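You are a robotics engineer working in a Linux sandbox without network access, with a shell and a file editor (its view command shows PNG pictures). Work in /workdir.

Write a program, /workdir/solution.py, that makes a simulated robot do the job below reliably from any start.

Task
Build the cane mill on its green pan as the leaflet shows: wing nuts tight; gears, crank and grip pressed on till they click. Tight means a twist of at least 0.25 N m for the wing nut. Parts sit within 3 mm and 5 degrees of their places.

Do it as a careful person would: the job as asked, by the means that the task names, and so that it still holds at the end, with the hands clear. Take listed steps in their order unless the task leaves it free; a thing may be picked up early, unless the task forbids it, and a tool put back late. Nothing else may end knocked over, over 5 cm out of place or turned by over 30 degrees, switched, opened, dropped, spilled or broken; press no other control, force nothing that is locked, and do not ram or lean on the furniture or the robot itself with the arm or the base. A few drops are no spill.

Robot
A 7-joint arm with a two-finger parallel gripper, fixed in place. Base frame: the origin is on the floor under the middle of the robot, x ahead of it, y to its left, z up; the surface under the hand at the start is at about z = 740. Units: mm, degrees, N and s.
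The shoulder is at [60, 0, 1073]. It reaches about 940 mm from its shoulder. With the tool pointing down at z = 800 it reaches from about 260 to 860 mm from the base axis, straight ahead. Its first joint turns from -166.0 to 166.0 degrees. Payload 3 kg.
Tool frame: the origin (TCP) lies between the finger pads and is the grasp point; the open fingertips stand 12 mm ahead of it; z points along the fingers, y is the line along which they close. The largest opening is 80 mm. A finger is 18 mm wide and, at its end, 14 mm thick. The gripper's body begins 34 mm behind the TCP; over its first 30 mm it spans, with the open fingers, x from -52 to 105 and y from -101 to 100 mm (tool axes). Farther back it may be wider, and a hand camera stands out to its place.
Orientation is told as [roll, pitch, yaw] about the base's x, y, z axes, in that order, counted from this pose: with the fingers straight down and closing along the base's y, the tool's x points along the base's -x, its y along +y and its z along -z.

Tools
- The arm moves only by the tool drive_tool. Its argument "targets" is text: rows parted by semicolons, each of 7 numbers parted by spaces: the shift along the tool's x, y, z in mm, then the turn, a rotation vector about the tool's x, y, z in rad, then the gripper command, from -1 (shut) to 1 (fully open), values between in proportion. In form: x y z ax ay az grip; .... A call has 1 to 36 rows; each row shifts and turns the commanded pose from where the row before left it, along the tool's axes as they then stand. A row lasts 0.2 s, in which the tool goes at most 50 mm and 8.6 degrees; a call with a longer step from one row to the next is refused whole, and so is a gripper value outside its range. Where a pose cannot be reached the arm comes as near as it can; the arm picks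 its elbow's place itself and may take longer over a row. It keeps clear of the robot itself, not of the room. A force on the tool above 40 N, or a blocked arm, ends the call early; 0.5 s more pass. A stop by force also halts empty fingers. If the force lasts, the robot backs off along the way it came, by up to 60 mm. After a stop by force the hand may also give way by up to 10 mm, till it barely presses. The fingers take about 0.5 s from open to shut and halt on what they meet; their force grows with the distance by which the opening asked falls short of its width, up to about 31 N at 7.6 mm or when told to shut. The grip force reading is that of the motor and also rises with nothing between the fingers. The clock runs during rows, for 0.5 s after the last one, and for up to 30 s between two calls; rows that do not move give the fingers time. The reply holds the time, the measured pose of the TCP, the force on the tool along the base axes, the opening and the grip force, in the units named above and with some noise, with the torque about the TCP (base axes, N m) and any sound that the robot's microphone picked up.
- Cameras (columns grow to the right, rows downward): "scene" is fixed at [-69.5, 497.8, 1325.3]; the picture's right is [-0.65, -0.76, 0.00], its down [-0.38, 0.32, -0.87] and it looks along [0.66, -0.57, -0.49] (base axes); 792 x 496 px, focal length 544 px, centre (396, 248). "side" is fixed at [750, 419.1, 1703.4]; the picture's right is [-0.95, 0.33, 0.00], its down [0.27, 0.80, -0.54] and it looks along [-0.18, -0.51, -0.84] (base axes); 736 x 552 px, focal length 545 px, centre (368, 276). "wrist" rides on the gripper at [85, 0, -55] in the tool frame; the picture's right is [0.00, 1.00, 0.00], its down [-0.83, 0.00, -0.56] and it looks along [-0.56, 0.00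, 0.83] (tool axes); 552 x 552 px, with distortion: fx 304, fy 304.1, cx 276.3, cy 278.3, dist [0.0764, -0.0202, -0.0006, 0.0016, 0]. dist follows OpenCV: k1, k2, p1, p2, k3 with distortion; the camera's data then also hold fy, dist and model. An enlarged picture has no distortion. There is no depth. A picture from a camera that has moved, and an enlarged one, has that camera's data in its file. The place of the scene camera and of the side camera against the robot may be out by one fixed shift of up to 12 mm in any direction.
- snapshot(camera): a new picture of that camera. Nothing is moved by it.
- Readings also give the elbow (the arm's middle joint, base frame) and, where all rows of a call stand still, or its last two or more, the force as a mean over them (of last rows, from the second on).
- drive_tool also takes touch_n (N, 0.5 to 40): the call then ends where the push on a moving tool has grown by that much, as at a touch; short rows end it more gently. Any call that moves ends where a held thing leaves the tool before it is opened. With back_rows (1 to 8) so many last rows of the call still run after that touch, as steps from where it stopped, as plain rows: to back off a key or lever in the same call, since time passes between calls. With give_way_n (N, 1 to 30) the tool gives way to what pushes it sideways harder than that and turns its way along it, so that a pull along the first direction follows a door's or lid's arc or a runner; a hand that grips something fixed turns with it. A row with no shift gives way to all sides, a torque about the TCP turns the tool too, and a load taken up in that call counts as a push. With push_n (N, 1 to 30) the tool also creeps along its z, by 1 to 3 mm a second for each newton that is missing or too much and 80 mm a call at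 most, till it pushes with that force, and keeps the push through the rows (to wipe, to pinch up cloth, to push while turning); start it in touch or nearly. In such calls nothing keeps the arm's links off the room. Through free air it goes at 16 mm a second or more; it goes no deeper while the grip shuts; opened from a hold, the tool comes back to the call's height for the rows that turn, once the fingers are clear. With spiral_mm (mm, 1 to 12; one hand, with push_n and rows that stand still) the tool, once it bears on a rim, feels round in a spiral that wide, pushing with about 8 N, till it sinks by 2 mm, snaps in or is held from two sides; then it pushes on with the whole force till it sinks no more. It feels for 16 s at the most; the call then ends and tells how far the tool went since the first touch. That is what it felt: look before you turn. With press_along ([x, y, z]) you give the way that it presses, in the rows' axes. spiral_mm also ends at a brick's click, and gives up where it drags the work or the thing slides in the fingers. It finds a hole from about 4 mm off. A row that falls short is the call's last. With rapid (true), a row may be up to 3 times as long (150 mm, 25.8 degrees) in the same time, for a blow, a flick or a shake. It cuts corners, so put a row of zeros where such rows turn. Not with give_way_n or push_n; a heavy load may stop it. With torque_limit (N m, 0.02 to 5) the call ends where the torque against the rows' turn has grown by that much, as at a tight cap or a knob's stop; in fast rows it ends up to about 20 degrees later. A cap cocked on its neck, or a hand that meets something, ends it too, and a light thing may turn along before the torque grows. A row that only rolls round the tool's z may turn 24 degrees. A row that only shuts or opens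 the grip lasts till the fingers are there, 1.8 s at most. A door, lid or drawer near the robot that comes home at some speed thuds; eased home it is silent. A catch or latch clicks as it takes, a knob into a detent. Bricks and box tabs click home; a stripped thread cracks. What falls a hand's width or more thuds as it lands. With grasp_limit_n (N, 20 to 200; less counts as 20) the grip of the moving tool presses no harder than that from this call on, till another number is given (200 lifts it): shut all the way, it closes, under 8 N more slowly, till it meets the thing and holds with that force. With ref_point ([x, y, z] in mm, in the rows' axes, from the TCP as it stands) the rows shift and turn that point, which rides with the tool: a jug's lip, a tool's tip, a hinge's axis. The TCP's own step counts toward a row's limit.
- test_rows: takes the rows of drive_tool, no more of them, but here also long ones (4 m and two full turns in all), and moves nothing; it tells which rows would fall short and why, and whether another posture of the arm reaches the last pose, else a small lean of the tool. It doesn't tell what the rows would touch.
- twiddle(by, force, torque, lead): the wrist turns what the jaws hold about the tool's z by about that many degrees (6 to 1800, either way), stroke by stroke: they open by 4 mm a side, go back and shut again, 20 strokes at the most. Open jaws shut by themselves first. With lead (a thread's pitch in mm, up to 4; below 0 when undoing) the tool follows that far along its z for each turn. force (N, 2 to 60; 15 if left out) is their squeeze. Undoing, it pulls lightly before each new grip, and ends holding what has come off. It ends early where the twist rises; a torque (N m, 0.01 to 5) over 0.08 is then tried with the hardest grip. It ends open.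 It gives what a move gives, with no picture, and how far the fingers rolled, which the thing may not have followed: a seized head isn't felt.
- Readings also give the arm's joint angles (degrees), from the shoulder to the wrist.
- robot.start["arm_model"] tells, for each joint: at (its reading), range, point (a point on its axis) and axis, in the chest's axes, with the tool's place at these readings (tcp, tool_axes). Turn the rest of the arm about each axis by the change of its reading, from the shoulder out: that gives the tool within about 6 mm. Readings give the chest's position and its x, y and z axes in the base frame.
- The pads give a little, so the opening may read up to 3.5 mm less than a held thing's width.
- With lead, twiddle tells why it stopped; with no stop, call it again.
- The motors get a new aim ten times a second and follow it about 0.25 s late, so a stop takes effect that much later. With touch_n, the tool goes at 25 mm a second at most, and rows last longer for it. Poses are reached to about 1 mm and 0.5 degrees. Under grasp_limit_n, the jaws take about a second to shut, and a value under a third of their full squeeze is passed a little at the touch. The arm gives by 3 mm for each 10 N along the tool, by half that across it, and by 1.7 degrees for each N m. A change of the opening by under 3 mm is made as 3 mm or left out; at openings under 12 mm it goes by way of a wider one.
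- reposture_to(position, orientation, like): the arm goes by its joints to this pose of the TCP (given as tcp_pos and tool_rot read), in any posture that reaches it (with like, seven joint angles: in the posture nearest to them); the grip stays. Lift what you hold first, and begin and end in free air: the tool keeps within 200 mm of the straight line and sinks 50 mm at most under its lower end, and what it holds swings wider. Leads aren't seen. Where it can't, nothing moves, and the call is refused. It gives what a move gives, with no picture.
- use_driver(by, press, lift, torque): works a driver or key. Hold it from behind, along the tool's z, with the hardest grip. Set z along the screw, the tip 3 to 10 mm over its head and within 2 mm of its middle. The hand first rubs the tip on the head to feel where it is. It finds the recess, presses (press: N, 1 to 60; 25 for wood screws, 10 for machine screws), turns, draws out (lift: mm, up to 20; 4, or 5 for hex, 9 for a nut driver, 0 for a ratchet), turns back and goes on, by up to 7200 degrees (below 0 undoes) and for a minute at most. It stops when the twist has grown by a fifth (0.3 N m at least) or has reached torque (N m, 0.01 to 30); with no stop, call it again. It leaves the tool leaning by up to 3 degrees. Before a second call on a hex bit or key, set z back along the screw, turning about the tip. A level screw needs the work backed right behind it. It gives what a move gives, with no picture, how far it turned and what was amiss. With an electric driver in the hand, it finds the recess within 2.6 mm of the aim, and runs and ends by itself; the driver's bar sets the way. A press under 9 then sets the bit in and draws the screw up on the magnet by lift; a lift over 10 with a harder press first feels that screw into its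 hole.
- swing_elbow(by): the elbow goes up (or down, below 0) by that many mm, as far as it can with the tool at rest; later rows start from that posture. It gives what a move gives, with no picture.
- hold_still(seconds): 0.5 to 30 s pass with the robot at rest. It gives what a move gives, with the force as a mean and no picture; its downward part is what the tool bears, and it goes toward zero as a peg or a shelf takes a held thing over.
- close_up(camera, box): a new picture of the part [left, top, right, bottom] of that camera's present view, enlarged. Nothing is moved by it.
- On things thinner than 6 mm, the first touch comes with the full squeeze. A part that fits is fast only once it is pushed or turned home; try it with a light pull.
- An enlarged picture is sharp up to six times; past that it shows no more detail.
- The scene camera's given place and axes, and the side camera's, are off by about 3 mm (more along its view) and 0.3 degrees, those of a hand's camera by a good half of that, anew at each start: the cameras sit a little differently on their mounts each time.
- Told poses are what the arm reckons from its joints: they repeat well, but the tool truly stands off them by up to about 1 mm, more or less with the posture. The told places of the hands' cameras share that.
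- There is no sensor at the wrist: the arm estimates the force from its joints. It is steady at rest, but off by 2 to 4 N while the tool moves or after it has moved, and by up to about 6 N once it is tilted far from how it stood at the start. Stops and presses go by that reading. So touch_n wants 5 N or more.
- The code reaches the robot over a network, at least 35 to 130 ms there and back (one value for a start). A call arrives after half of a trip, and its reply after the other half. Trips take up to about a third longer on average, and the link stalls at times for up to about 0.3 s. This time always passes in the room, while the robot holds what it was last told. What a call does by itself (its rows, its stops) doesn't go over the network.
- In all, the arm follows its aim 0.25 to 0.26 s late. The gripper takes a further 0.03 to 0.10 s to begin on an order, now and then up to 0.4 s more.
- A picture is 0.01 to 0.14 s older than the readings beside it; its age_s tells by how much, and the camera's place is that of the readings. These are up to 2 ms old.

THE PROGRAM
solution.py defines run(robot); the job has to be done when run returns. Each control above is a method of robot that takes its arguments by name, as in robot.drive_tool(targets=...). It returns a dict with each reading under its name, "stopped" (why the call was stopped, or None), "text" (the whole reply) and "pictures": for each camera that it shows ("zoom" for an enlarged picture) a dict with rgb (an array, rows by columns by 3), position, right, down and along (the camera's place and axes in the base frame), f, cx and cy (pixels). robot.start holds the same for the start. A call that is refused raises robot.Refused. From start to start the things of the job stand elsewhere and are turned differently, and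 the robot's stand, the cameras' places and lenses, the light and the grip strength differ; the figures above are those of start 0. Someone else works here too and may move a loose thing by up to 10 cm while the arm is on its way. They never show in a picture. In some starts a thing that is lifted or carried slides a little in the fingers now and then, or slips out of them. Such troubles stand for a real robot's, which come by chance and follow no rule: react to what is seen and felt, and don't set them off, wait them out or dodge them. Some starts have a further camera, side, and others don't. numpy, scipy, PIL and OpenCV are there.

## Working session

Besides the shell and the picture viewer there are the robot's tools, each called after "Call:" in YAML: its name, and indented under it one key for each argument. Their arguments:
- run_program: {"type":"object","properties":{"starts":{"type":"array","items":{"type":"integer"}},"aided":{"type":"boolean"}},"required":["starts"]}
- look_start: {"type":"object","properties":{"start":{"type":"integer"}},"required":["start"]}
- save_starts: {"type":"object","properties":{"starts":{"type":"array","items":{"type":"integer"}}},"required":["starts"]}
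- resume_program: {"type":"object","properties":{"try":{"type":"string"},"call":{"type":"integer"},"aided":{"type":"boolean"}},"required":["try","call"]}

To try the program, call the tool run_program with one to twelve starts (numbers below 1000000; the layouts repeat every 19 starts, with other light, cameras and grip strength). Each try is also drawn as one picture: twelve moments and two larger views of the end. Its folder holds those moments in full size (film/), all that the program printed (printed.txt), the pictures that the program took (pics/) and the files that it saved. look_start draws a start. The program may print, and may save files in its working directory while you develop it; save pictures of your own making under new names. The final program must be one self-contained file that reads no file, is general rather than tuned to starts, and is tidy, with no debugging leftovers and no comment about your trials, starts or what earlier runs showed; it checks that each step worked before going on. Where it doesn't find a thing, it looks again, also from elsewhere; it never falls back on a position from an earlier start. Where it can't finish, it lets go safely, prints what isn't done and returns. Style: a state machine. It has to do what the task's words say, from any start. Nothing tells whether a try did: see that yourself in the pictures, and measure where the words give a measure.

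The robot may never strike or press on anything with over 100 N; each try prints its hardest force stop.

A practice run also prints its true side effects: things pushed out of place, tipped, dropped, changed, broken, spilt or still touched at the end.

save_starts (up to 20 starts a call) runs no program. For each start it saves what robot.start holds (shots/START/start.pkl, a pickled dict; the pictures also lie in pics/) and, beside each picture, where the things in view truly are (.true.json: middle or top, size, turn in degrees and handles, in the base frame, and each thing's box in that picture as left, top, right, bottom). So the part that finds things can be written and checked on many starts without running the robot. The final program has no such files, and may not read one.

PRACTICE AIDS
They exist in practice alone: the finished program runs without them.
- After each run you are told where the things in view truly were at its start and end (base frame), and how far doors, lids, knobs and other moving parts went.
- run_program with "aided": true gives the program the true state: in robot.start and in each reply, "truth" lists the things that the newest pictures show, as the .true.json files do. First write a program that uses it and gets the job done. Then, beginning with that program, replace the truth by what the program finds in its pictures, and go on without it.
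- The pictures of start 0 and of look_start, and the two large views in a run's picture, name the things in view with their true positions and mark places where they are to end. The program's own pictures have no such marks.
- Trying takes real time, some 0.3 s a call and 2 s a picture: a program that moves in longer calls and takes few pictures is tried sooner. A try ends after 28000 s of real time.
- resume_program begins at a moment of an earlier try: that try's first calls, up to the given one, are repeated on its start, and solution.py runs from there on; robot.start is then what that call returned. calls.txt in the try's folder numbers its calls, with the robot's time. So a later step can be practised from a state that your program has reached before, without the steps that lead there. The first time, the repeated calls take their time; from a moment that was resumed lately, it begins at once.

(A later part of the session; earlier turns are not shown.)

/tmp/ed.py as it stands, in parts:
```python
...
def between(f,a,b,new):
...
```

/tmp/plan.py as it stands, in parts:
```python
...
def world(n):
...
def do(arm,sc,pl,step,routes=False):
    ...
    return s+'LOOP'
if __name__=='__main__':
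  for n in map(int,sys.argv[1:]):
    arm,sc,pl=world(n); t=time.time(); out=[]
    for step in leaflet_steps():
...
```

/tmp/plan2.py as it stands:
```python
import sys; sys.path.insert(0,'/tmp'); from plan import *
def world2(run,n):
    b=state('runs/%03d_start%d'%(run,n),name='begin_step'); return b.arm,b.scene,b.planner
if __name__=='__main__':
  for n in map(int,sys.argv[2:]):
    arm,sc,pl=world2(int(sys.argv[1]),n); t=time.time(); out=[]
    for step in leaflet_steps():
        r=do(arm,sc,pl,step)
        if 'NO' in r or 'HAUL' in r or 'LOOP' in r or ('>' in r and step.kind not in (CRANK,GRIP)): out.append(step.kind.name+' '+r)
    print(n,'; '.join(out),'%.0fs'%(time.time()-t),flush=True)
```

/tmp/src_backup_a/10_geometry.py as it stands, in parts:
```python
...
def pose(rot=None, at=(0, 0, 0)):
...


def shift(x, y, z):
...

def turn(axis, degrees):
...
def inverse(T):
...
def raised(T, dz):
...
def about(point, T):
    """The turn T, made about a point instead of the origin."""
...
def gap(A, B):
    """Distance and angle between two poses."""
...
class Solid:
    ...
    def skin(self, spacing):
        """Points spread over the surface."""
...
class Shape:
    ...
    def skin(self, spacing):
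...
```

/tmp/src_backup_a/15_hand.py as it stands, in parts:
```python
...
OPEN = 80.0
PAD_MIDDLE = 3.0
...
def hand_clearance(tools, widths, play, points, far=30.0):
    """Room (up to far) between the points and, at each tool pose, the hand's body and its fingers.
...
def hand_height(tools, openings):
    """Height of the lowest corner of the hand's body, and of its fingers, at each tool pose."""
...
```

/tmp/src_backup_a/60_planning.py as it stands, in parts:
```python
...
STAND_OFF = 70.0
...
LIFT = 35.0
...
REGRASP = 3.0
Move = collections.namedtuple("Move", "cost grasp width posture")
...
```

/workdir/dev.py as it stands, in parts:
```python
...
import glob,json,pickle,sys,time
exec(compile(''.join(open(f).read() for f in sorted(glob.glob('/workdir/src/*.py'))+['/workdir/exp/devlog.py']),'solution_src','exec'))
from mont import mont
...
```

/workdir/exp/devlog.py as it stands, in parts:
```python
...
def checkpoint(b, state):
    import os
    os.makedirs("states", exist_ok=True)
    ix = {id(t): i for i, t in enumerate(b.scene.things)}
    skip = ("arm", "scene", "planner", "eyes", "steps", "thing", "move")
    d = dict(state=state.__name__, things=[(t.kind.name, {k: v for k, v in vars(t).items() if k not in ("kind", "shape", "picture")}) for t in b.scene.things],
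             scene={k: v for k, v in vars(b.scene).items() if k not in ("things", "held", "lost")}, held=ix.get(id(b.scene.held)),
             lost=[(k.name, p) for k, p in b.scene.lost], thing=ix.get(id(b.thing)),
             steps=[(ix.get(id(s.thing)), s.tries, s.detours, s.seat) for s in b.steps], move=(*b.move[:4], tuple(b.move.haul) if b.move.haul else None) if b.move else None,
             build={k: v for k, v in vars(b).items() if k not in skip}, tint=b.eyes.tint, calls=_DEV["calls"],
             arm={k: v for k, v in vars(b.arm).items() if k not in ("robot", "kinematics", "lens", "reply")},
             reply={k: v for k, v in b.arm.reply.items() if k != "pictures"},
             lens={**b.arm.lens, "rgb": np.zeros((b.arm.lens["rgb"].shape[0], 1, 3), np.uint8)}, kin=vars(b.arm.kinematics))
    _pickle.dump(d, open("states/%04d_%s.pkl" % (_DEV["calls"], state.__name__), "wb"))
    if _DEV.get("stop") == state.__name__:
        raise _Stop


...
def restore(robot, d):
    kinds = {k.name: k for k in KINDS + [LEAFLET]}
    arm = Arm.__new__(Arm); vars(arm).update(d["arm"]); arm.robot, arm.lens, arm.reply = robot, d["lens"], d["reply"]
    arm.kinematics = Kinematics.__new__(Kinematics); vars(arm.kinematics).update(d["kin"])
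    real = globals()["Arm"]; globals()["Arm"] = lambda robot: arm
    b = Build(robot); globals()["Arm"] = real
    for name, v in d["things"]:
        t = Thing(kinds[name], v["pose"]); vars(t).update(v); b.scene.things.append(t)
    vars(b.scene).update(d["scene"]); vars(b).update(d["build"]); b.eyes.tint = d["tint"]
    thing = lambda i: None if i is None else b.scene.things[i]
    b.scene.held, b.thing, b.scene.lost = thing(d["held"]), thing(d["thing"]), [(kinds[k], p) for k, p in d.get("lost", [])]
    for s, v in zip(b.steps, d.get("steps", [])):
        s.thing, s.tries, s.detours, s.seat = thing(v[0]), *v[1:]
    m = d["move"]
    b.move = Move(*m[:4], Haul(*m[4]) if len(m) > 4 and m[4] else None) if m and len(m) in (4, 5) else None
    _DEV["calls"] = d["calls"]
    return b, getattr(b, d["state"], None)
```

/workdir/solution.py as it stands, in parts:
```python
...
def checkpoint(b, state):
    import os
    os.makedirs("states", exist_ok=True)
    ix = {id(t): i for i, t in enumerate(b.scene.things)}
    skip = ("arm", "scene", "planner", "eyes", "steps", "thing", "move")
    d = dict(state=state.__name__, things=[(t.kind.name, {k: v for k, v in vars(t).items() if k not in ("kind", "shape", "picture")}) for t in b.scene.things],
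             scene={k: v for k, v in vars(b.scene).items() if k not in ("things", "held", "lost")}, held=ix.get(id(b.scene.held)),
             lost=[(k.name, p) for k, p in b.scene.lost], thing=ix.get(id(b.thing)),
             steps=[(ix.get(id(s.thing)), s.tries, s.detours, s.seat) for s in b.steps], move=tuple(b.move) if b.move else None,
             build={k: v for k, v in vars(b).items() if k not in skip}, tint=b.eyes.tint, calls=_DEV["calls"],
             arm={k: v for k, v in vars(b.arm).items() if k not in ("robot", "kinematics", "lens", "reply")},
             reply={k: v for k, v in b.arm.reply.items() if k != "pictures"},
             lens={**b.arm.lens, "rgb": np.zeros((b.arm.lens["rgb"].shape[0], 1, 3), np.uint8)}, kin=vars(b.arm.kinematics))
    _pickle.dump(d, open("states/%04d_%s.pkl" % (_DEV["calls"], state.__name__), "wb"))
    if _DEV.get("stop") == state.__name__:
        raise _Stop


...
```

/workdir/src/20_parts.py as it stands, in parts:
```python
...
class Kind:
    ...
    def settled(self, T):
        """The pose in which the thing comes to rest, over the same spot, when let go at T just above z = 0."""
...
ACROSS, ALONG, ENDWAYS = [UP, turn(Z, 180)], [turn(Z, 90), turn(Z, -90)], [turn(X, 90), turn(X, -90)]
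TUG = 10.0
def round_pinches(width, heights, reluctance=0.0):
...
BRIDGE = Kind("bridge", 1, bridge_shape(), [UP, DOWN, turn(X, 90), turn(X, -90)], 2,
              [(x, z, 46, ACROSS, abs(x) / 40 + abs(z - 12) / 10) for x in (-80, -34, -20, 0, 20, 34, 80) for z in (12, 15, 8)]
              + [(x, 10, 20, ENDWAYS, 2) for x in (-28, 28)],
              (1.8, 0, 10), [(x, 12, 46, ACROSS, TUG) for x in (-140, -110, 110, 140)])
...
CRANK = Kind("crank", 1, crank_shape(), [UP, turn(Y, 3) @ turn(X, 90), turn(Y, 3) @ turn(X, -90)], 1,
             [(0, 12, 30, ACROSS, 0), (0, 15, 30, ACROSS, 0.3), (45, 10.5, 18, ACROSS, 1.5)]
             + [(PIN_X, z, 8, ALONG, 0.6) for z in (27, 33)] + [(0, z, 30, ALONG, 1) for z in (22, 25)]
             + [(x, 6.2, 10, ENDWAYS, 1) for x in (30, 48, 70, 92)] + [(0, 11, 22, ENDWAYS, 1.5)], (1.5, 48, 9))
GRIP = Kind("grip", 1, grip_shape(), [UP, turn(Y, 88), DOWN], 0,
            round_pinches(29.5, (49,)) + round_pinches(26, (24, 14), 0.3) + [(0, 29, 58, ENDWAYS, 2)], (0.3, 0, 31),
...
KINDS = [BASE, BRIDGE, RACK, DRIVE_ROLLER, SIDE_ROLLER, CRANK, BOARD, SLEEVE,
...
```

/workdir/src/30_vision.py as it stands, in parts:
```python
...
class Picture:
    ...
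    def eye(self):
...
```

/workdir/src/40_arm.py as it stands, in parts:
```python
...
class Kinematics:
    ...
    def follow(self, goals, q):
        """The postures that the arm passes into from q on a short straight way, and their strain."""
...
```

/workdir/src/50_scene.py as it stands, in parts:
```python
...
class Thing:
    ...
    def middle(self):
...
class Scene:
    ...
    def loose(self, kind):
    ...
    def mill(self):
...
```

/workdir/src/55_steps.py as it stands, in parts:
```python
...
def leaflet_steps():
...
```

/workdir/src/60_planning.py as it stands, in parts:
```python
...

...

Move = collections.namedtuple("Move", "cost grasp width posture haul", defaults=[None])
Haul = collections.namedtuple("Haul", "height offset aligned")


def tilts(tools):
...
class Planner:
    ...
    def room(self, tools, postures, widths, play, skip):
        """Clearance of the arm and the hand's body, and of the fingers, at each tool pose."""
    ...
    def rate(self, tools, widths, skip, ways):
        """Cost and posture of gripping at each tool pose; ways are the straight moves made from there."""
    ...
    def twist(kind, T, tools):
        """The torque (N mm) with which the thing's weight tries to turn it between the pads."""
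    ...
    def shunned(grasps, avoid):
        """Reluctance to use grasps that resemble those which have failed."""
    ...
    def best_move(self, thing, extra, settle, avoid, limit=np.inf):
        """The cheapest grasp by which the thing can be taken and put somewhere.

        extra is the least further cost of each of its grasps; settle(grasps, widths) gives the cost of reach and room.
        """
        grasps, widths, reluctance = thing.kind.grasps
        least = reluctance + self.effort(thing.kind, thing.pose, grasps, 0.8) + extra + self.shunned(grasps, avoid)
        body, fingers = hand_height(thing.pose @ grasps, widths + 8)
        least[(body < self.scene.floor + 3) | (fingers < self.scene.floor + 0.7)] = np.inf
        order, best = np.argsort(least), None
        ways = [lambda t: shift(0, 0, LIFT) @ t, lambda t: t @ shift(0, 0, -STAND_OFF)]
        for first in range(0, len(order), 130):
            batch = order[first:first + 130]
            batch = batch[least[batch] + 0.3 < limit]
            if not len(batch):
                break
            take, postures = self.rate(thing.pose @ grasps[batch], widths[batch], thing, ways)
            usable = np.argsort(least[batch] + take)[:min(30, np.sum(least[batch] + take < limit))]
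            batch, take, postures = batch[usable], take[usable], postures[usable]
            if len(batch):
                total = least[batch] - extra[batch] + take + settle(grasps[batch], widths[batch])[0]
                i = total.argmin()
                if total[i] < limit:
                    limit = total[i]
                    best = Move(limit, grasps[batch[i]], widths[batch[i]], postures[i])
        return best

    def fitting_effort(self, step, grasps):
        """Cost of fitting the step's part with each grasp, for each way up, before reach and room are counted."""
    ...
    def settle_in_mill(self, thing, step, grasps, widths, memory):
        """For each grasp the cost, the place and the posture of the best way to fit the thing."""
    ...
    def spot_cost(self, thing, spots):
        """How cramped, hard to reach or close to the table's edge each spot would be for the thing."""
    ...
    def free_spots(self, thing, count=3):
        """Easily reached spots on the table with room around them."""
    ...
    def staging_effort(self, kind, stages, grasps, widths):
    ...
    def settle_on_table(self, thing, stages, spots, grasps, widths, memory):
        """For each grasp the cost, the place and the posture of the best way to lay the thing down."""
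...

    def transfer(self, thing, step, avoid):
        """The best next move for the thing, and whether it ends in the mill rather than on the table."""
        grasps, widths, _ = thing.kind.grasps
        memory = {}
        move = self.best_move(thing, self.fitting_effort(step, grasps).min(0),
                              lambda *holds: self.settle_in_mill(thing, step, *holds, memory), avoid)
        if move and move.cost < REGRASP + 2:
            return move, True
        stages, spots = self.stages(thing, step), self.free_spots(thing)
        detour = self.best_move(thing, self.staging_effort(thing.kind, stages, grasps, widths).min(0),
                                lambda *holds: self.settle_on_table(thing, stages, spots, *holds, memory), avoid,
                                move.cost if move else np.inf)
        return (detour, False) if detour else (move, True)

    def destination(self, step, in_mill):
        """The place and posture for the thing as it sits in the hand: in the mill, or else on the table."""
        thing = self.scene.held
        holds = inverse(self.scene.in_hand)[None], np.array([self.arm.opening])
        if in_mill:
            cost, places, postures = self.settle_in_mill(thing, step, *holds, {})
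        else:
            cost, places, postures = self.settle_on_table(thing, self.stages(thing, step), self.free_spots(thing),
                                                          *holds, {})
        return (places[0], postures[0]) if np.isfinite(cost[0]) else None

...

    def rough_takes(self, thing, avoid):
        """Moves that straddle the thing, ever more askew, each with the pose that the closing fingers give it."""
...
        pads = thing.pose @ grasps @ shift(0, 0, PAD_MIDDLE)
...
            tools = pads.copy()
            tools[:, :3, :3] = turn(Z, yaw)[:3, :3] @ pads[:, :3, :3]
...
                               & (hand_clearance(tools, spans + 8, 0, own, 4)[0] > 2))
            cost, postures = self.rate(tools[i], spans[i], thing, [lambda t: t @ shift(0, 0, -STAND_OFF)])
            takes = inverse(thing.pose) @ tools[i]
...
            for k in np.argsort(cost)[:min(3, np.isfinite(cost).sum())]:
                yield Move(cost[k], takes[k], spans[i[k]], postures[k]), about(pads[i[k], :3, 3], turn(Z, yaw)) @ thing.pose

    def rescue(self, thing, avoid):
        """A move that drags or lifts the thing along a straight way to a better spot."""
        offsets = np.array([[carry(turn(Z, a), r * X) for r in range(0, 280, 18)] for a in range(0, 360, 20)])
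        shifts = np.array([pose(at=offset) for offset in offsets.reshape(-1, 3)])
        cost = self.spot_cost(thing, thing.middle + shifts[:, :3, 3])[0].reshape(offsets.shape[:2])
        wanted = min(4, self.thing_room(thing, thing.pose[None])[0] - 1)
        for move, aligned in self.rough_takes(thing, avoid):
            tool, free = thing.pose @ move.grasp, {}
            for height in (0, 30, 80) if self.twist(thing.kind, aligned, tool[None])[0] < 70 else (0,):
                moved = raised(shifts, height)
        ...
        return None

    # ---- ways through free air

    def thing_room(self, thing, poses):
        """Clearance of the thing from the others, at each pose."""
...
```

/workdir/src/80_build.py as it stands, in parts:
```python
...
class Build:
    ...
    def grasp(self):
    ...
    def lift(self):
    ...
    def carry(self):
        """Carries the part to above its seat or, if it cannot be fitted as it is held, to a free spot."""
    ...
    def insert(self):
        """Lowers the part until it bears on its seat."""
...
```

View /workdir/tmp/a.png

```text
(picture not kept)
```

```bash
cd /workdir && cat > /tmp/e1.py <<'E'
import sys; sys.path.insert(0,'/tmp'); from ed import *
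sub(60,"""SKEWS = sorted(itertools.product((0, 15, -15, 30, -30, 42, -42), (0, 12, -12), (0, 5)),
               key=lambda skew: np.abs(skew) @ (1, 1.5, 3))""","""SKEWS = sorted(itertools.product((0, 15, -15, 30, -30, 42, -42), (0, 7, -7, 14, -14)),
               key=lambda skew: np.abs(skew) @ (1, 1.5))""")
between(60,"    def rough_takes(","    def rescue(",'''    def rough_takes(self, thing, avoid):
        """Moves that straddle the thing, ever more askew, each with the pose that the closing fingers give it."""
        grasps, widths, reluctance = thing.kind.rough_grasps
        pads = thing.pose @ grasps @ shift(0, 0, PAD_MIDDLE)
        level = (np.abs(pads[:, 2, 1]) < 0.2) & (tilts(pads) < 70)
        pads, widths, own = pads[level], widths[level], carry(thing.pose, thing.shape.skin(2.5))
        for yaw, roll in SKEWS:
            tools = pads.copy()
            tools[:, :3, :3] = turn(Z, yaw)[:3, :3] @ pads[:, :3, :3]
            tools = tools @ turn(X, roll) @ shift(0, 0, -PAD_MIDDLE)
            x, y, z = (own @ tools[:, :3, :3] - tools[:, None, :3, 3] @ tools[:, :3, :3]).transpose(2, 0, 1)
            spans = 2 * np.where((np.abs(x) < 10) & (z < 12), np.abs(y), 0).max(1)
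            tools[:, 2, 3] += np.maximum(0, self.scene.floor + 1.5 - hand_height(tools, spans + 8)[1])
            x, y, z = (own @ tools[:, :3, :3] - tools[:, None, :3, 3] @ tools[:, :3, :3]).transpose(2, 0, 1)
            caught = np.where((np.abs(x) < 8) & (z < 9), y, 0)
            i = np.flatnonzero((spans < OPEN - 7) & (np.minimum(caught.max(1), -caught.min(1)) > 0.4 * widths)
                               & (hand_clearance(tools, spans + 8, 0, own, 4)[0] > 2))
            cost, postures = self.rate(tools[i], spans[i], thing, [lambda t: t @ shift(0, 0, -STAND_OFF)])
            takes = inverse(thing.pose) @ tools[i]
            cost += reluctance[level][i] / TUG + tilts(tools[i]) / 45 + np.where(self.shunned(takes, avoid) > 1, np.inf, 0)
            for k in np.argsort(cost)[:min(3, np.isfinite(cost).sum())]:
                yield Move(cost[k], takes[k], spans[i[k]], postures[k]), about(pads[i[k], :3, 3], turn(Z, yaw)) @ thing.pose

''')
sub(20,"""[(0, 29, 58, ENDWAYS, 2)], (0.3, 0, 31))""","""[(0, 29, 58, ENDWAYS, 2)], (0.3, 0, 31),
            round_pinches(26, (2,), TUG))""")
E
python3 /tmp/e1.py; cat > /tmp/t.py <<'E'
import sys; sys.path.insert(0,'/tmp'); from plan2 import *
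def top(n,kind,built):
    arm,sc,pl=world2(19,n); steps=leaflet_steps()
    for st in steps:
        if st.kind is kind: break
        l=sc.loose(st.kind)
        if l and built: l[0].pose=sc.mill@st.seat; l[0].fitted=True
    th=sc.loose(kind)[0]
    print(n,kind.name,'built' if built else 'empty',th.middle.round(),'regular',bool(pl.transfer(th,st,[])[0]))
    for k,(m,al) in enumerate(pl.rough_takes(th,[])):
        tool=th.pose@m.grasp
        print('   ',round(m.cost,1),tilts(tool[None]).round(),tool[2,1].round(2),round(gap(th.pose,al)[1]),m.grasp[:3,3].round(),round(m.width),pl.thing_room(th,al[None]),pl.twist(kind,al,tool[None]))
        if k>3: break
    m=pl.rescue(th,[]); print('  ->',m and (m.haul.height,m.haul.offset))
for b in (0,1):
    top(14,GRIP,b),top(11,BRIDGE,b),top(11,CRANK,b),top(10,GRIP,b)
E
python3 /tmp/t.py
```

```text
14 grip empty [ 826. -439.  755.] regular True
    4.7 [45.] 0.03 0 [-2. -2. 29.] 58 [30.] [0.]
    4.1 [46.] 0.12 15 [-6. -2. 29.] 62 [30.] [0.05]
  -> (0, array([ 9.  , 15.59,  0.  ]))
11 bridge empty [ 832. -427.  749.] regular False
    1.9 [33.] -0.21 15 [35.  1. 25.] 61 [30.] [59.35]
    1.9 [33.] -0.21 15 [35.  1. 25.] 61 [30.] [59.35]
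    2.3 [33.] -0.21 15 [21.  1. 26.] 62 [30.] [34.91]
    2.9 [26.] 0.23 15 [139.   1.  26.] 59 [30.] [244.39]
    3.6 [33.] 0.21 15 [139.   1.  25.] 61 [30.] [244.4]
  -> (0, array([-36.  , -62.35,   0.  ]))
11 crank empty [ 868. -104.  752.] regular False
    2.7 [38.] 0.05 15 [111.   7.  31.] 30 [30.] [35.95]
    3.0 [15.] -0.07 15 [111.   7.  26.] 29 [30.] [29.95]
    3.0 [15.] 0.05 30 [111.   7.  32.] 21 [30.] [35.95]
    3.1 [15.] 0.05 30 [111.   7.  26.] 36 [30.] [26.96]
    1.9 [23.] 0.28 15 [ 1. 10. 24.] 38 [17.89] [27.46]
  -> None
10 grip empty [ 834. -121.  755.] regular True
    0.8 [2.] 0.0 0 [-3.  0. 49.] 30 [30.] [5.4]
    0.8 [2.] -0.0 0 [-3.  0. 49.] 30 [30.] [5.4]
    1.2 [2.] -0.0 0 [-3.  0. 24.] 26 [30.] [2.1]
    1.2 [7.] -0.12 0 [-4.  0. 24.] 26 [30.] [2.08]
    1.3 [7.] -0.12 0 [-3. -0. 49.] 30 [30.] [5.36]
  -> (30, array([-206.83, -173.55,    0.  ]))
14 grip built [ 826. -439.  755.] regular False
  -> None
11 bridge built [ 832. -427.  749.] regular False
    1.9 [33.] -0.21 15 [35.  1. 25.] 61 [30.] [59.35]
    1.9 [33.] -0.21 15 [35.  1. 25.] 61 [30.] [59.35]
    2.3 [33.] -0.21 15 [21.  1. 26.] 62 [30.] [34.91]
    2.9 [26.] 0.23 15 [139.   1.  26.] 59 [30.] [244.39]
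    3.6 [33.] 0.21 15 [139.   1.  25.] 61 [30.] [244.4]
  -> (0, array([-36.  , -62.35,   0.  ]))
11 crank built [ 868. -104.  752.] regular False
  -> None
10 grip built [ 834. -121.  755.] regular False
    2.3 [14.] -0.24 30 [-8.  1. 49.] 40 [30.] [5.24]
  -> (30, array([-108.  , -187.06,    0.  ]))
```

```bash
cd /workdir && cat > /tmp/t.py <<'E'
import sys; sys.path.insert(0,'/tmp'); from plan2 import *
def top(n,kind,built):
    arm,sc,pl=world2(19,n); self=pl
    thing=sc.loose(kind)[0]
    offsets = np.array([[carry(turn(Z, a), r * X) for r in range(0, 280, 18)] for a in range(0, 360, 20)])
    shifts = np.array([pose(at=offset) for offset in offsets.reshape(-1, 3)])
    cost = self.spot_cost(thing, thing.middle + shifts[:, :3, 3])[0].reshape(offsets.shape[:2])
    move,aligned=next(pl.rough_takes(thing,[])); tool=thing.pose@move.grasp
    print(n,kind.name,np.degrees(move.posture).round(),tool[:3,2].round(2),cost[0,0])
    rows=['%3d '%(a*20) for a in range(18)]
    for h in (0,30,80):
        moved = raised(shifts, h)
        postures, strain = self.kinematics.follow(moved @ tool, np.tile(move.posture, (len(moved), 1)))
        body, fingers = self.room(moved @ tool, postures, np.full(len(moved), move.width), 8, thing)
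        tr=self.thing_room(thing, moved @ aligned)
        c=np.select([np.isinf(strain),body<3,fingers<.7,tr<4],['R','B','F','T'],'.').reshape(cost.shape)
        rows=[r+''.join(x)+'  ' for r,x in zip(rows,c)]
    for r,c in list(zip(rows,cost))[3:15]: print(r,c[::3].round(1))
top(14,GRIP,0),top(11,BRIDGE,0),top(11,CRANK,0)
E
python3 /tmp/t.py
```

```text
14 grip [-34.  87.   9.  35.  37.  23. 114.] [ 0.71 -0.04 -0.71] 6.373046999396961
 60 .RRRRRRRRRRRRRRR  ...RRRRRRRRRRRRR  ..RRRRRRRRRRRRRR   [ 6.4  6.1  8.8 11.4 11.8 12. ]
 80 .BBBBBBBBBBBBBRR  .....BBBBBBBBRRR  .....BBBBBBRRRRR   [ 6.4  6.2  8.8 11.  11.1 11.2]
100 .BBBBBBBBBBBBBBB  ....BBBBBBBBBBBB  ....BBBBBBBBBBB.   [ 6.4  6.7  7.9  8.3  7.5 10. ]
120 .BBBBBBBBRRRRRRR  ....BBBBBBRRRRRR  .....BBBBBBRRRRR   [6.4 7.5 8.2 6.9 8.2 9.2]
140 .BBBBBBBBRRRRRRR  ......BBBRRRRRRR  .........BBRRRRR   [6.4 8.1 9.8 8.2 7.9 8.8]
160 .BBBBBFFFFRRRRRR  ..........RRRRRR  ...........RRRRR   [ 6.4  8.5 10.2  9.3  6.3  5.1]
180 .BBBBFFFFT...RRR  ..............RR  .............RRR   [ 6.4  8.7 10.5  9.2  7.1  7.6]
200 .BBBBBFFFFBBBBBF  ................  ................   [ 6.4  8.6 10.6 10.1  8.8 10. ]
220 .BBBBBBFFFFFT..B  ................  ................   [ 6.4  8.3 10.2 10.8 10.1  8.2]
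240 .BRRRRRRRRRRRRRR  ......RRRRRRRRRR  .........RRRRRRR   [ 6.4  7.7  9.1 10.5 12.  12.9]
260 .RRRRRRRRRRRRRRR  ..RRRRRRRRRRRRRR  ...RRRRRRRRRRRRR   [  6.4   7.    7.7   8.4  10.2 111.5]
280 .RRRRRRRRRRRRRRR  .RRRRRRRRRRRRRRR  .RRRRRRRRRRRRRRR   [  6.4   6.2   6.1   6.6   7.6 109.1]
11 bridge [ -24.   79.   -5.   45.  -21.   28. -113.] [ 0.34 -0.42 -0.84] 10.364240785467514
 60 ..BBRRRRRRRRRRRR  ..BBBBRRRRRRRRRR  ...BBBBBRRRRRRRR   [10.4 10.5 12.4 15.2 17.3 18.1]
 80 ..BBBBBBBBBBBBBB  ..BBBBBBBBBBBTT.  ....BBB..BBBB...   [10.4 11.2 11.2 12.8 14.7 15.9]
100 ....BBBBBBBBBBBB  ....TTBBBBBBBBFF  ........BBBBBB..   [10.4 11.9 12.6 14.  16.1 16.3]
120 ....BBBBBBBBBBBB  ....TTBBBBBBBBFT  .......TBBBBBBFR   [10.4 12.5 14.  14.8 14.8 15.5]
140 .....TFFFBBBBBRR  .....TTTTBBBBBRR  ............RRRR   [10.4 12.6 14.9 15.9 14.7 13.3]
160 ....TTTTTFFFTTRR  .........TTTTTRR  ............RRRR   [10.4 12.3 14.1 14.6 13.  10.4]
180 ....TTTTTT.TTTRR  ...........TTTRR  .............RRR   [10.4 11.8 12.6 13.8 14.3 14. ]
200 ....TTTTTFFFBBFF  ...........TTTT.  ................   [ 10.4  11.1  12.3  14.5  16.  114.7]
220 .....TTBBB..BTTT  ............TTTT  ................   [ 10.4  10.3  11.5 113.1 114.5 114.1]
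240 ............RRRR  ..............RR  ................   [ 10.4   9.6 110.1 111.6 112.5 112.5]
260 ..RRRRRRRRRRRRRR  ....RRRRRRRRRRRR  .....RRRRRRRRRRR   [ 10.4   9.  108.7 109.7 110.3 110.2]
280 .RRRRRRRRRRRRRRR  ..RRRRRRRRRRRRRR  ...RRRRRRRRRRRRR   [ 10.4   8.5 107.2 107.5 108.  109.5]
11 crank [  -2.   71.   -3.   67.   -5.    4. -174.] [ 0.6  -0.08 -0.79] 8.61129222417157
 60 .BBBBBRRRRRRRRRR  .BBBBBBRRRRRRRRR  .BBBBBBBRRRRRRRR   [ 8.6 10.1 11.8 13.5 13.9 14.3]
 80 .BBBBBBBBBBRRRRR  .BBBBBBBBBBBBRRR  .BBBBBBBB.....RR   [ 8.6  9.1  9.7 10.4 11.1 11.8]
100 .BBBBBBBBBBBBBBB  .BBBBBBBBBBBBBBB  .BBBBBB.........   [ 8.6  9.   9.5  9.9 10.4 12.5]
120 .B.BBBBBBBBBBBBB  .B..BBBBBBBBBBBB  .....BBBBBBBBBBB   [ 8.6  9.7 10.9 11.8 11.8 11.4]
140 ..BBBBBBBBBBBBBB  ....BBBBBBBBBBFF  .....BBBBBBBBF..   [ 8.6 10.3 11.7 11.5 11.2 10.8]
160 ..BBBBBBBBBBBBRR  ...BBBBBBBBBBBBB  ....BBBBBBBBB..R   [ 8.6 10.7 11.6 11.2 10.7  9.5]
180 ..BBBBBBBBBBBRRR  ...BBBBBBBBBBBRR  .......TBBBB.BRR   [ 8.6 10.9 11.6 11.1 10.7  8.6]
200 ..BBBBBBBBBBBBRR  ...BBBBBBBBBBBBB  ....BBBBBBBBBB..   [ 8.6 10.8 11.7 11.4 11.   9.8]
220 ..BBBBBBBBBBBBBB  ...BBBBBBBBBBFFF  ....BBBBBBBBBF..   [ 8.6 10.4 12.  11.7 10.4 10.2]
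240 ...BBBBBBBBBBBRR  ....BBBBBBBBBBRR  ......BBBBBBBRRR   [ 8.6  9.9 11.1 11.  10.7 12.1]
260 .BBBBBBBBBBBRRRR  ..BBBBBBBBBBRRRR  ...BBB......RRRR   [ 8.6  9.2  9.8 12.3 12.9 13.2]
280 .BBBBBBBBRRRRRRR  .BBBBBBBBBRRRRRR  ..BBBBBBBBBRRRRR   [ 8.6  9.2  9.9 11.6 11.5 11.3]
```

```bash
cd /workdir && cat > /tmp/e1.py <<'E'
import sys; sys.path.insert(0,'/tmp'); from ed import *
sub(60,"""Move = collections.namedtuple("Move", "cost grasp width posture haul", defaults=[None])
Haul = collections.namedtuple("Haul", "height offset aligned")
""","""# grasp is the tool's pose and slew the turn that the closing fingers give the thing, both in the thing's frame;
# span is the gap that the fingers need, width what is left of it, and drag a shift over the table instead of a lift.
Move = collections.namedtuple("Move", "cost grasp posture span width slew drag", defaults=[np.eye(4), None])
TAKING = [lambda tools: raised(tools, LIFT), lambda tools: tools @ shift(0, 0, -STAND_OFF)]
""")
sub(60,"""        ways = [lambda t: shift(0, 0, LIFT) @ t, lambda t: t @ shift(0, 0, -STAND_OFF)]
        for first""","""        for first""")
sub(60,"widths[batch], thing, ways)","widths[batch], thing, TAKING)")
sub(60,"best = Move(limit, grasps[batch[i]], widths[batch[i]], postures[i])","best = Move(limit, grasps[batch[i]], postures[i], widths[batch[i]], widths[batch[i]])")
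between(60,"    def transfer(","    def destination(",'''    def detour(self, thing, step, avoid, limit=np.inf):
        """The best move that lays the thing on a free spot, on its way into the mill."""
        grasps, widths, _ = thing.kind.grasps
        stages, spots, memory = self.stages(thing, step), self.free_spots(thing), {}
        return self.best_move(thing, self.staging_effort(thing.kind, stages, grasps, widths).min(0),
                              lambda *holds: self.settle_on_table(thing, stages, spots, *holds, memory)[0], avoid, limit)

    def transfer(self, thing, step, avoid):
        """The best next move for the thing, and whether it ends in the mill rather than on the table."""
        memory = {}
        move = self.best_move(thing, self.fitting_effort(step, thing.kind.grasps[0]).min(0),
                              lambda *holds: self.settle_in_mill(thing, step, *holds, memory)[0], avoid)
        if move and move.cost < REGRASP + 2:
            return move, True
        detour = self.detour(thing, step, avoid, move.cost if move else np.inf)
        return (detour, False) if detour else (move, True)

''')
sub(60,"settle(grasps[batch], widths[batch])[0]","settle(grasps[batch], widths[batch])")
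between(60,"    def rough_takes(","    # ---- ways through free air",'''    def within_reach(self, thing, T):
        """Whether the thing could be taken squarely if it lay at T."""
        kept, thing.pose = thing.pose, T
        move = self.best_move(thing, np.zeros(len(thing.kind.grasps[0])), lambda *holds: 0, ())
        thing.pose = kept
        return move is not None

    def shut_in(self, steps):
        """The loose parts that could not be taken at their turn, when the steps before them are done."""
        scene, kept, found = self.scene, self.scene.things, {}
        scene.things = list(kept)
        for step, following in zip(steps, steps[1:] + [None]):
            if following is None or following.kind is not step.kind:
                found.update({thing: step for thing in scene.loose(step.kind) if not self.within_reach(thing, thing.pose)})
                scene.things = [thing for thing in scene.things if thing not in scene.loose(step.kind)]
            scene.things.append(Thing(step.kind, scene.mill @ step.seat))
            scene.things[-1].fitted = True
        scene.things = kept
        return found

    def rough_takes(self, thing, avoid):
        """Moves whose fingers straddle the thing, ever more askew."""
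        grasps, widths, reluctance = thing.kind.rough_grasps
        pads = thing.pose @ grasps @ shift(0, 0, PAD_MIDDLE)
        level = (np.abs(pads[:, 2, 1]) < 0.2) & (tilts(pads) < 70)
        pads, widths, own = pads[level], widths[level], carry(thing.pose, thing.shape.skin(2.5))

        def seen_from(tools):
            return (own @ tools[:, :3, :3] - tools[:, None, :3, 3] @ tools[:, :3, :3]).transpose(2, 0, 1)

        for yaw, roll in SKEWS:
            askew = pads @ turn(X, roll)
            askew[:, :3, :3] = turn(Z, yaw)[:3, :3] @ askew[:, :3, :3]
            tools = askew @ shift(0, 0, -PAD_MIDDLE)
            x, y, z = seen_from(tools)
            spans = 2 * np.where((np.abs(x) < 10) & (z < 12), np.abs(y), 0).max(1)
            tools[:, 2, 3] += np.maximum(0, self.scene.floor + 1.5 - hand_height(tools, spans + 8)[1])
            x, y, z = seen_from(tools)
            caught = np.where((np.abs(x) < 8) & (z < 9), y, 0)
            i = np.flatnonzero((spans < OPEN - 7) & (np.minimum(caught.max(1), -caught.min(1)) > 0.4 * widths)
                               & (hand_clearance(tools, spans + 8, 0, own, 4)[0] > 2))
            cost, postures = self.rate(tools[i], spans[i], thing, TAKING)
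            takes = inverse(thing.pose) @ tools[i]
            cost += reluctance[level][i] / TUG + tilts(tools[i]) / 45 + np.where(self.shunned(takes, avoid) > 1, np.inf, 0)
            for k in np.argsort(cost)[:min(3, np.isfinite(cost).sum())]:
                slew = inverse(thing.pose) @ askew[i[k]] @ inverse(pads[i[k]]) @ thing.pose
                yield Move(cost[k], takes[k], postures[k], spans[i[k]], widths[i[k]], slew)

    def rescue(self, thing, avoid):
        """A rough move that drags the thing to where it can be taken squarely, or else lifts it."""
        rays = np.array([[pose(at=carry(turn(Z, a), r * X)) for r in range(0, 140, 15)] for a in range(0, 360, 20)])
        shifts = rays.reshape(-1, 4, 4)
        wanted = min(4, self.thing_room(thing, thing.pose[None])[0] - 1)
        for move in self.rough_takes(thing, avoid):
            tool, slewed = thing.pose @ move.grasp, thing.pose @ move.slew
            postures, strain = self.kinematics.follow(shifts @ tool, np.tile(move.posture, (len(shifts), 1)))
            body, fingers = self.room(shifts @ tool, postures, np.full(len(shifts), move.span), 8, thing)
            free = np.isfinite(strain) & (body > 3) & (fingers > 0.7) & (self.thing_room(thing, shifts @ slewed) > wanted)
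            ends = rays[:, 4::4][np.minimum.accumulate(free.reshape(rays.shape[:2]), 1)[:, 5::4]]
            if len(ends):
                lying = raised(thing.kind.settled(slewed), self.scene.floor)
                cost = self.spot_cost(thing, thing.middle + ends[:, :3, 3])[0]
                for end in ends[np.argsort(cost)[:min(5, np.sum(cost < 100))]]:
                    if self.within_reach(thing, end @ lying):
                        return move._replace(drag=end)
            if free[0] and self.twist(thing.kind, slewed, tool[None])[0] < 70:
                return move
        return None

''')
E
python3 /tmp/e1.py; python3 - <<'E'
s=open('/tmp/plan.py').read()
i=s.index("def do("); j=s.index("if __name__")
s=s[:i]+'''def do(arm,sc,pl,step,errand=None):
    s=''
    for k in range(7):
        if errand: op=[(pl.detour(errand,step,[]),False,errand)]
        else: op=[(*pl.transfer(th,step,[]),th) for th in sc.loose(step.kind)]
        op=[o for o in op if o[0]]
        if not op:
            if not sc.loose(step.kind): return s+'NOMOVE0'
            th=errand or sc.loose(step.kind)[0]; t0=time.time(); m=pl.rescue(th,[]); inm=False
            if not m: return s+'NOMOVE1'
            tool=th.pose@m.grasp
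            s+='HAUL(tilt %d, closing z %.2f, slew %d, at %s, span %d, by %s %.0fs)'%(tilts(tool[None])[0],tool[2,1],gap(np.eye(4),m.slew)[1],m.grasp[:3,3].round(),m.span,None if m.drag is None else m.drag[:3,3].round(),time.time()-t0)
            if m.drag is not None:
                th.pose=m.drag@raised(th.kind.settled(th.pose@m.slew),sc.floor); s+='>'
                if errand: return s
                continue
        else: m,inm,th=min(op,key=lambda o:o[0].cost)
        sc.held,sc.in_hand,arm.opening=th,inverse(m.grasp)@m.slew,m.width
        d=pl.destination(step,inm)
        if d is None: sc.held=None; return s+'NODEST'
        place,q=d
        s+='%.1f(%d,%d,w%d)'%(m.cost,*tilts(np.array([th.pose@m.grasp,place@inverse(sc.in_hand)])).round(),m.width)
        sc.held=None
        if inm: th.pose=place; th.fitted=True; return s
        step.detours+=1
        th.pose=raised(step.kind.settled(place),sc.floor); s+='>'
        if errand: return s
    return s+'LOOP'
def whole(arm,sc,pl,everything=False):
    t=time.time(); out=[]; steps=leaflet_steps()
    for th,step in pl.shut_in(steps).items(): out.append('EARLY '+step.kind.name+' '+do(arm,sc,pl,step,th))
    out.append('%.0fs'%(time.time()-t))
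    for step in steps:
        r=do(arm,sc,pl,step)
        if everything or 'NO' in r or 'HAUL' in r or 'LOOP' in r or '>' in r or float(r.split('(')[0])>4: out.append(step.kind.name+' '+r)
    return '; '.join(out)+' %.0fs'%(time.time()-t)
'''+'''if __name__=='__main__':
  for n in map(int,sys.argv[1:]): print(n,whole(*world(n)),flush=True)
'''
open('/tmp/plan.py','w').write(s)
s=open('/tmp/plan2.py').read()
s=s[:s.index("    arm,sc,pl=world2(int")]+"    print(n,whole(*world2(int(sys.argv[1]),n)),flush=True)\n"
open('/tmp/plan2.py','w').write(s)
s=open('/workdir/exp/devlog.py').read()
s=s.replace("""move=(*b.move[:4], tuple(b.move.haul) if b.move.haul else None) if b.move else None""","""move=tuple(b.move) if b.move else None""")
s=s.replace("""    b.move = Move(*m[:4], Haul(*m[4]) if len(m) > 4 and m[4] else None) if m and len(m) in (4, 5) else None""","""    b.move = None if not m else Move(*m) if len(m) > 4 else Move(m[0], m[1], m[3], m[2], m[2])""")
open('/workdir/exp/devlog.py','w').write(s)
E
(python3 /tmp/plan2.py 19 10 14 1 4 > /tmp/o1.txt 2>&1 &  python3 /tmp/plan2.py 19 11 12 9 15 17 > /tmp/o2.txt 2>&1; wait); cat /tmp/o1.txt /tmp/o2.txt
```

```text
10 EARLY grip 7.1(2,2,w29)>; 14s; drive roller NOMOVE0; side roller 10.9(23,23,w54)>3.8(45,45,w12); wing nut NOMOVE0; steel gear 7.5(52,53,w26)>0.0(0,0,w26); crank 7.9(30,30,w30)>1.0(0,0,w30); grip 5.6(43,45,w29) 37s
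14 EARLY grip 14.3(45,45,w58)>; 4s; drive roller 4.5(45,45,w16); side roller 4.5(30,60,w12); bridge 4.3(15,15,w46); crank 8.1(3,45,w30)>1.0(0,0,w30); grip 4.8(43,45,w29) 26s
1 2s; bridge 6.7(7,8,w46); wing nut 4.9(15,15,w48); crank 6.5(45,45,w30); grip 4.7(43,45,w29) 11s
4 2s; bridge 6.6(15,15,w46); grip 4.8(43,45,w29) 14s
11 EARLY bridge HAUL(tilt 32, closing z -0.21, slew 25, at [35.  1. 25.], span 61, by [-30. -52.   0.] 15s)>; EARLY crank HAUL(tilt 37, closing z 0.05, slew 15, at [111.   7.  31.], span 29, by None 2s)2.7(38,38,w8)>; 32s; bridge 7.7(15,15,w46); crank 8.5(8,38,w30)>1.0(0,0,w30); grip 4.9(43,45,w29) 42s
12 2s; side roller 10.5(15,15,w54)>6.2(30,60,w12); sleeve NOMOVE0; bridge 6.7(7,8,w46); crank 7.8(15,30,w30)>1.0(0,0,w30); grip 6.8(17,17,w29)>6.4(35,53,w29) 23s
9 2s; side roller 8.6(15,15,w54)>4.1(45,45,w12); bridge 6.9(0,0,w46)>6.7(8,8,w46); crank 11.2(26,26,w10)>6.7(45,45,w30); grip 6.5(10,9,w29)>6.3(35,53,w29) 27s
15 2s; bridge 7.0(0,0,w46); wing nut 4.3(22,23,w48); crank 8.3(30,30,w30)>1.0(0,0,w30); grip 6.3(20,68,w29)>0.0(0,0,w29) 12s
17 3s; side roller 7.2(22,75,w12); side roller 10.5(15,15,w54)>4.8(37,53,w12); bridge 6.5(15,15,w46); crank 7.8(15,30,w30)>1.0(0,0,w30); grip 7.4(25,24,w29)>6.3(35,52,w29) 27s
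```

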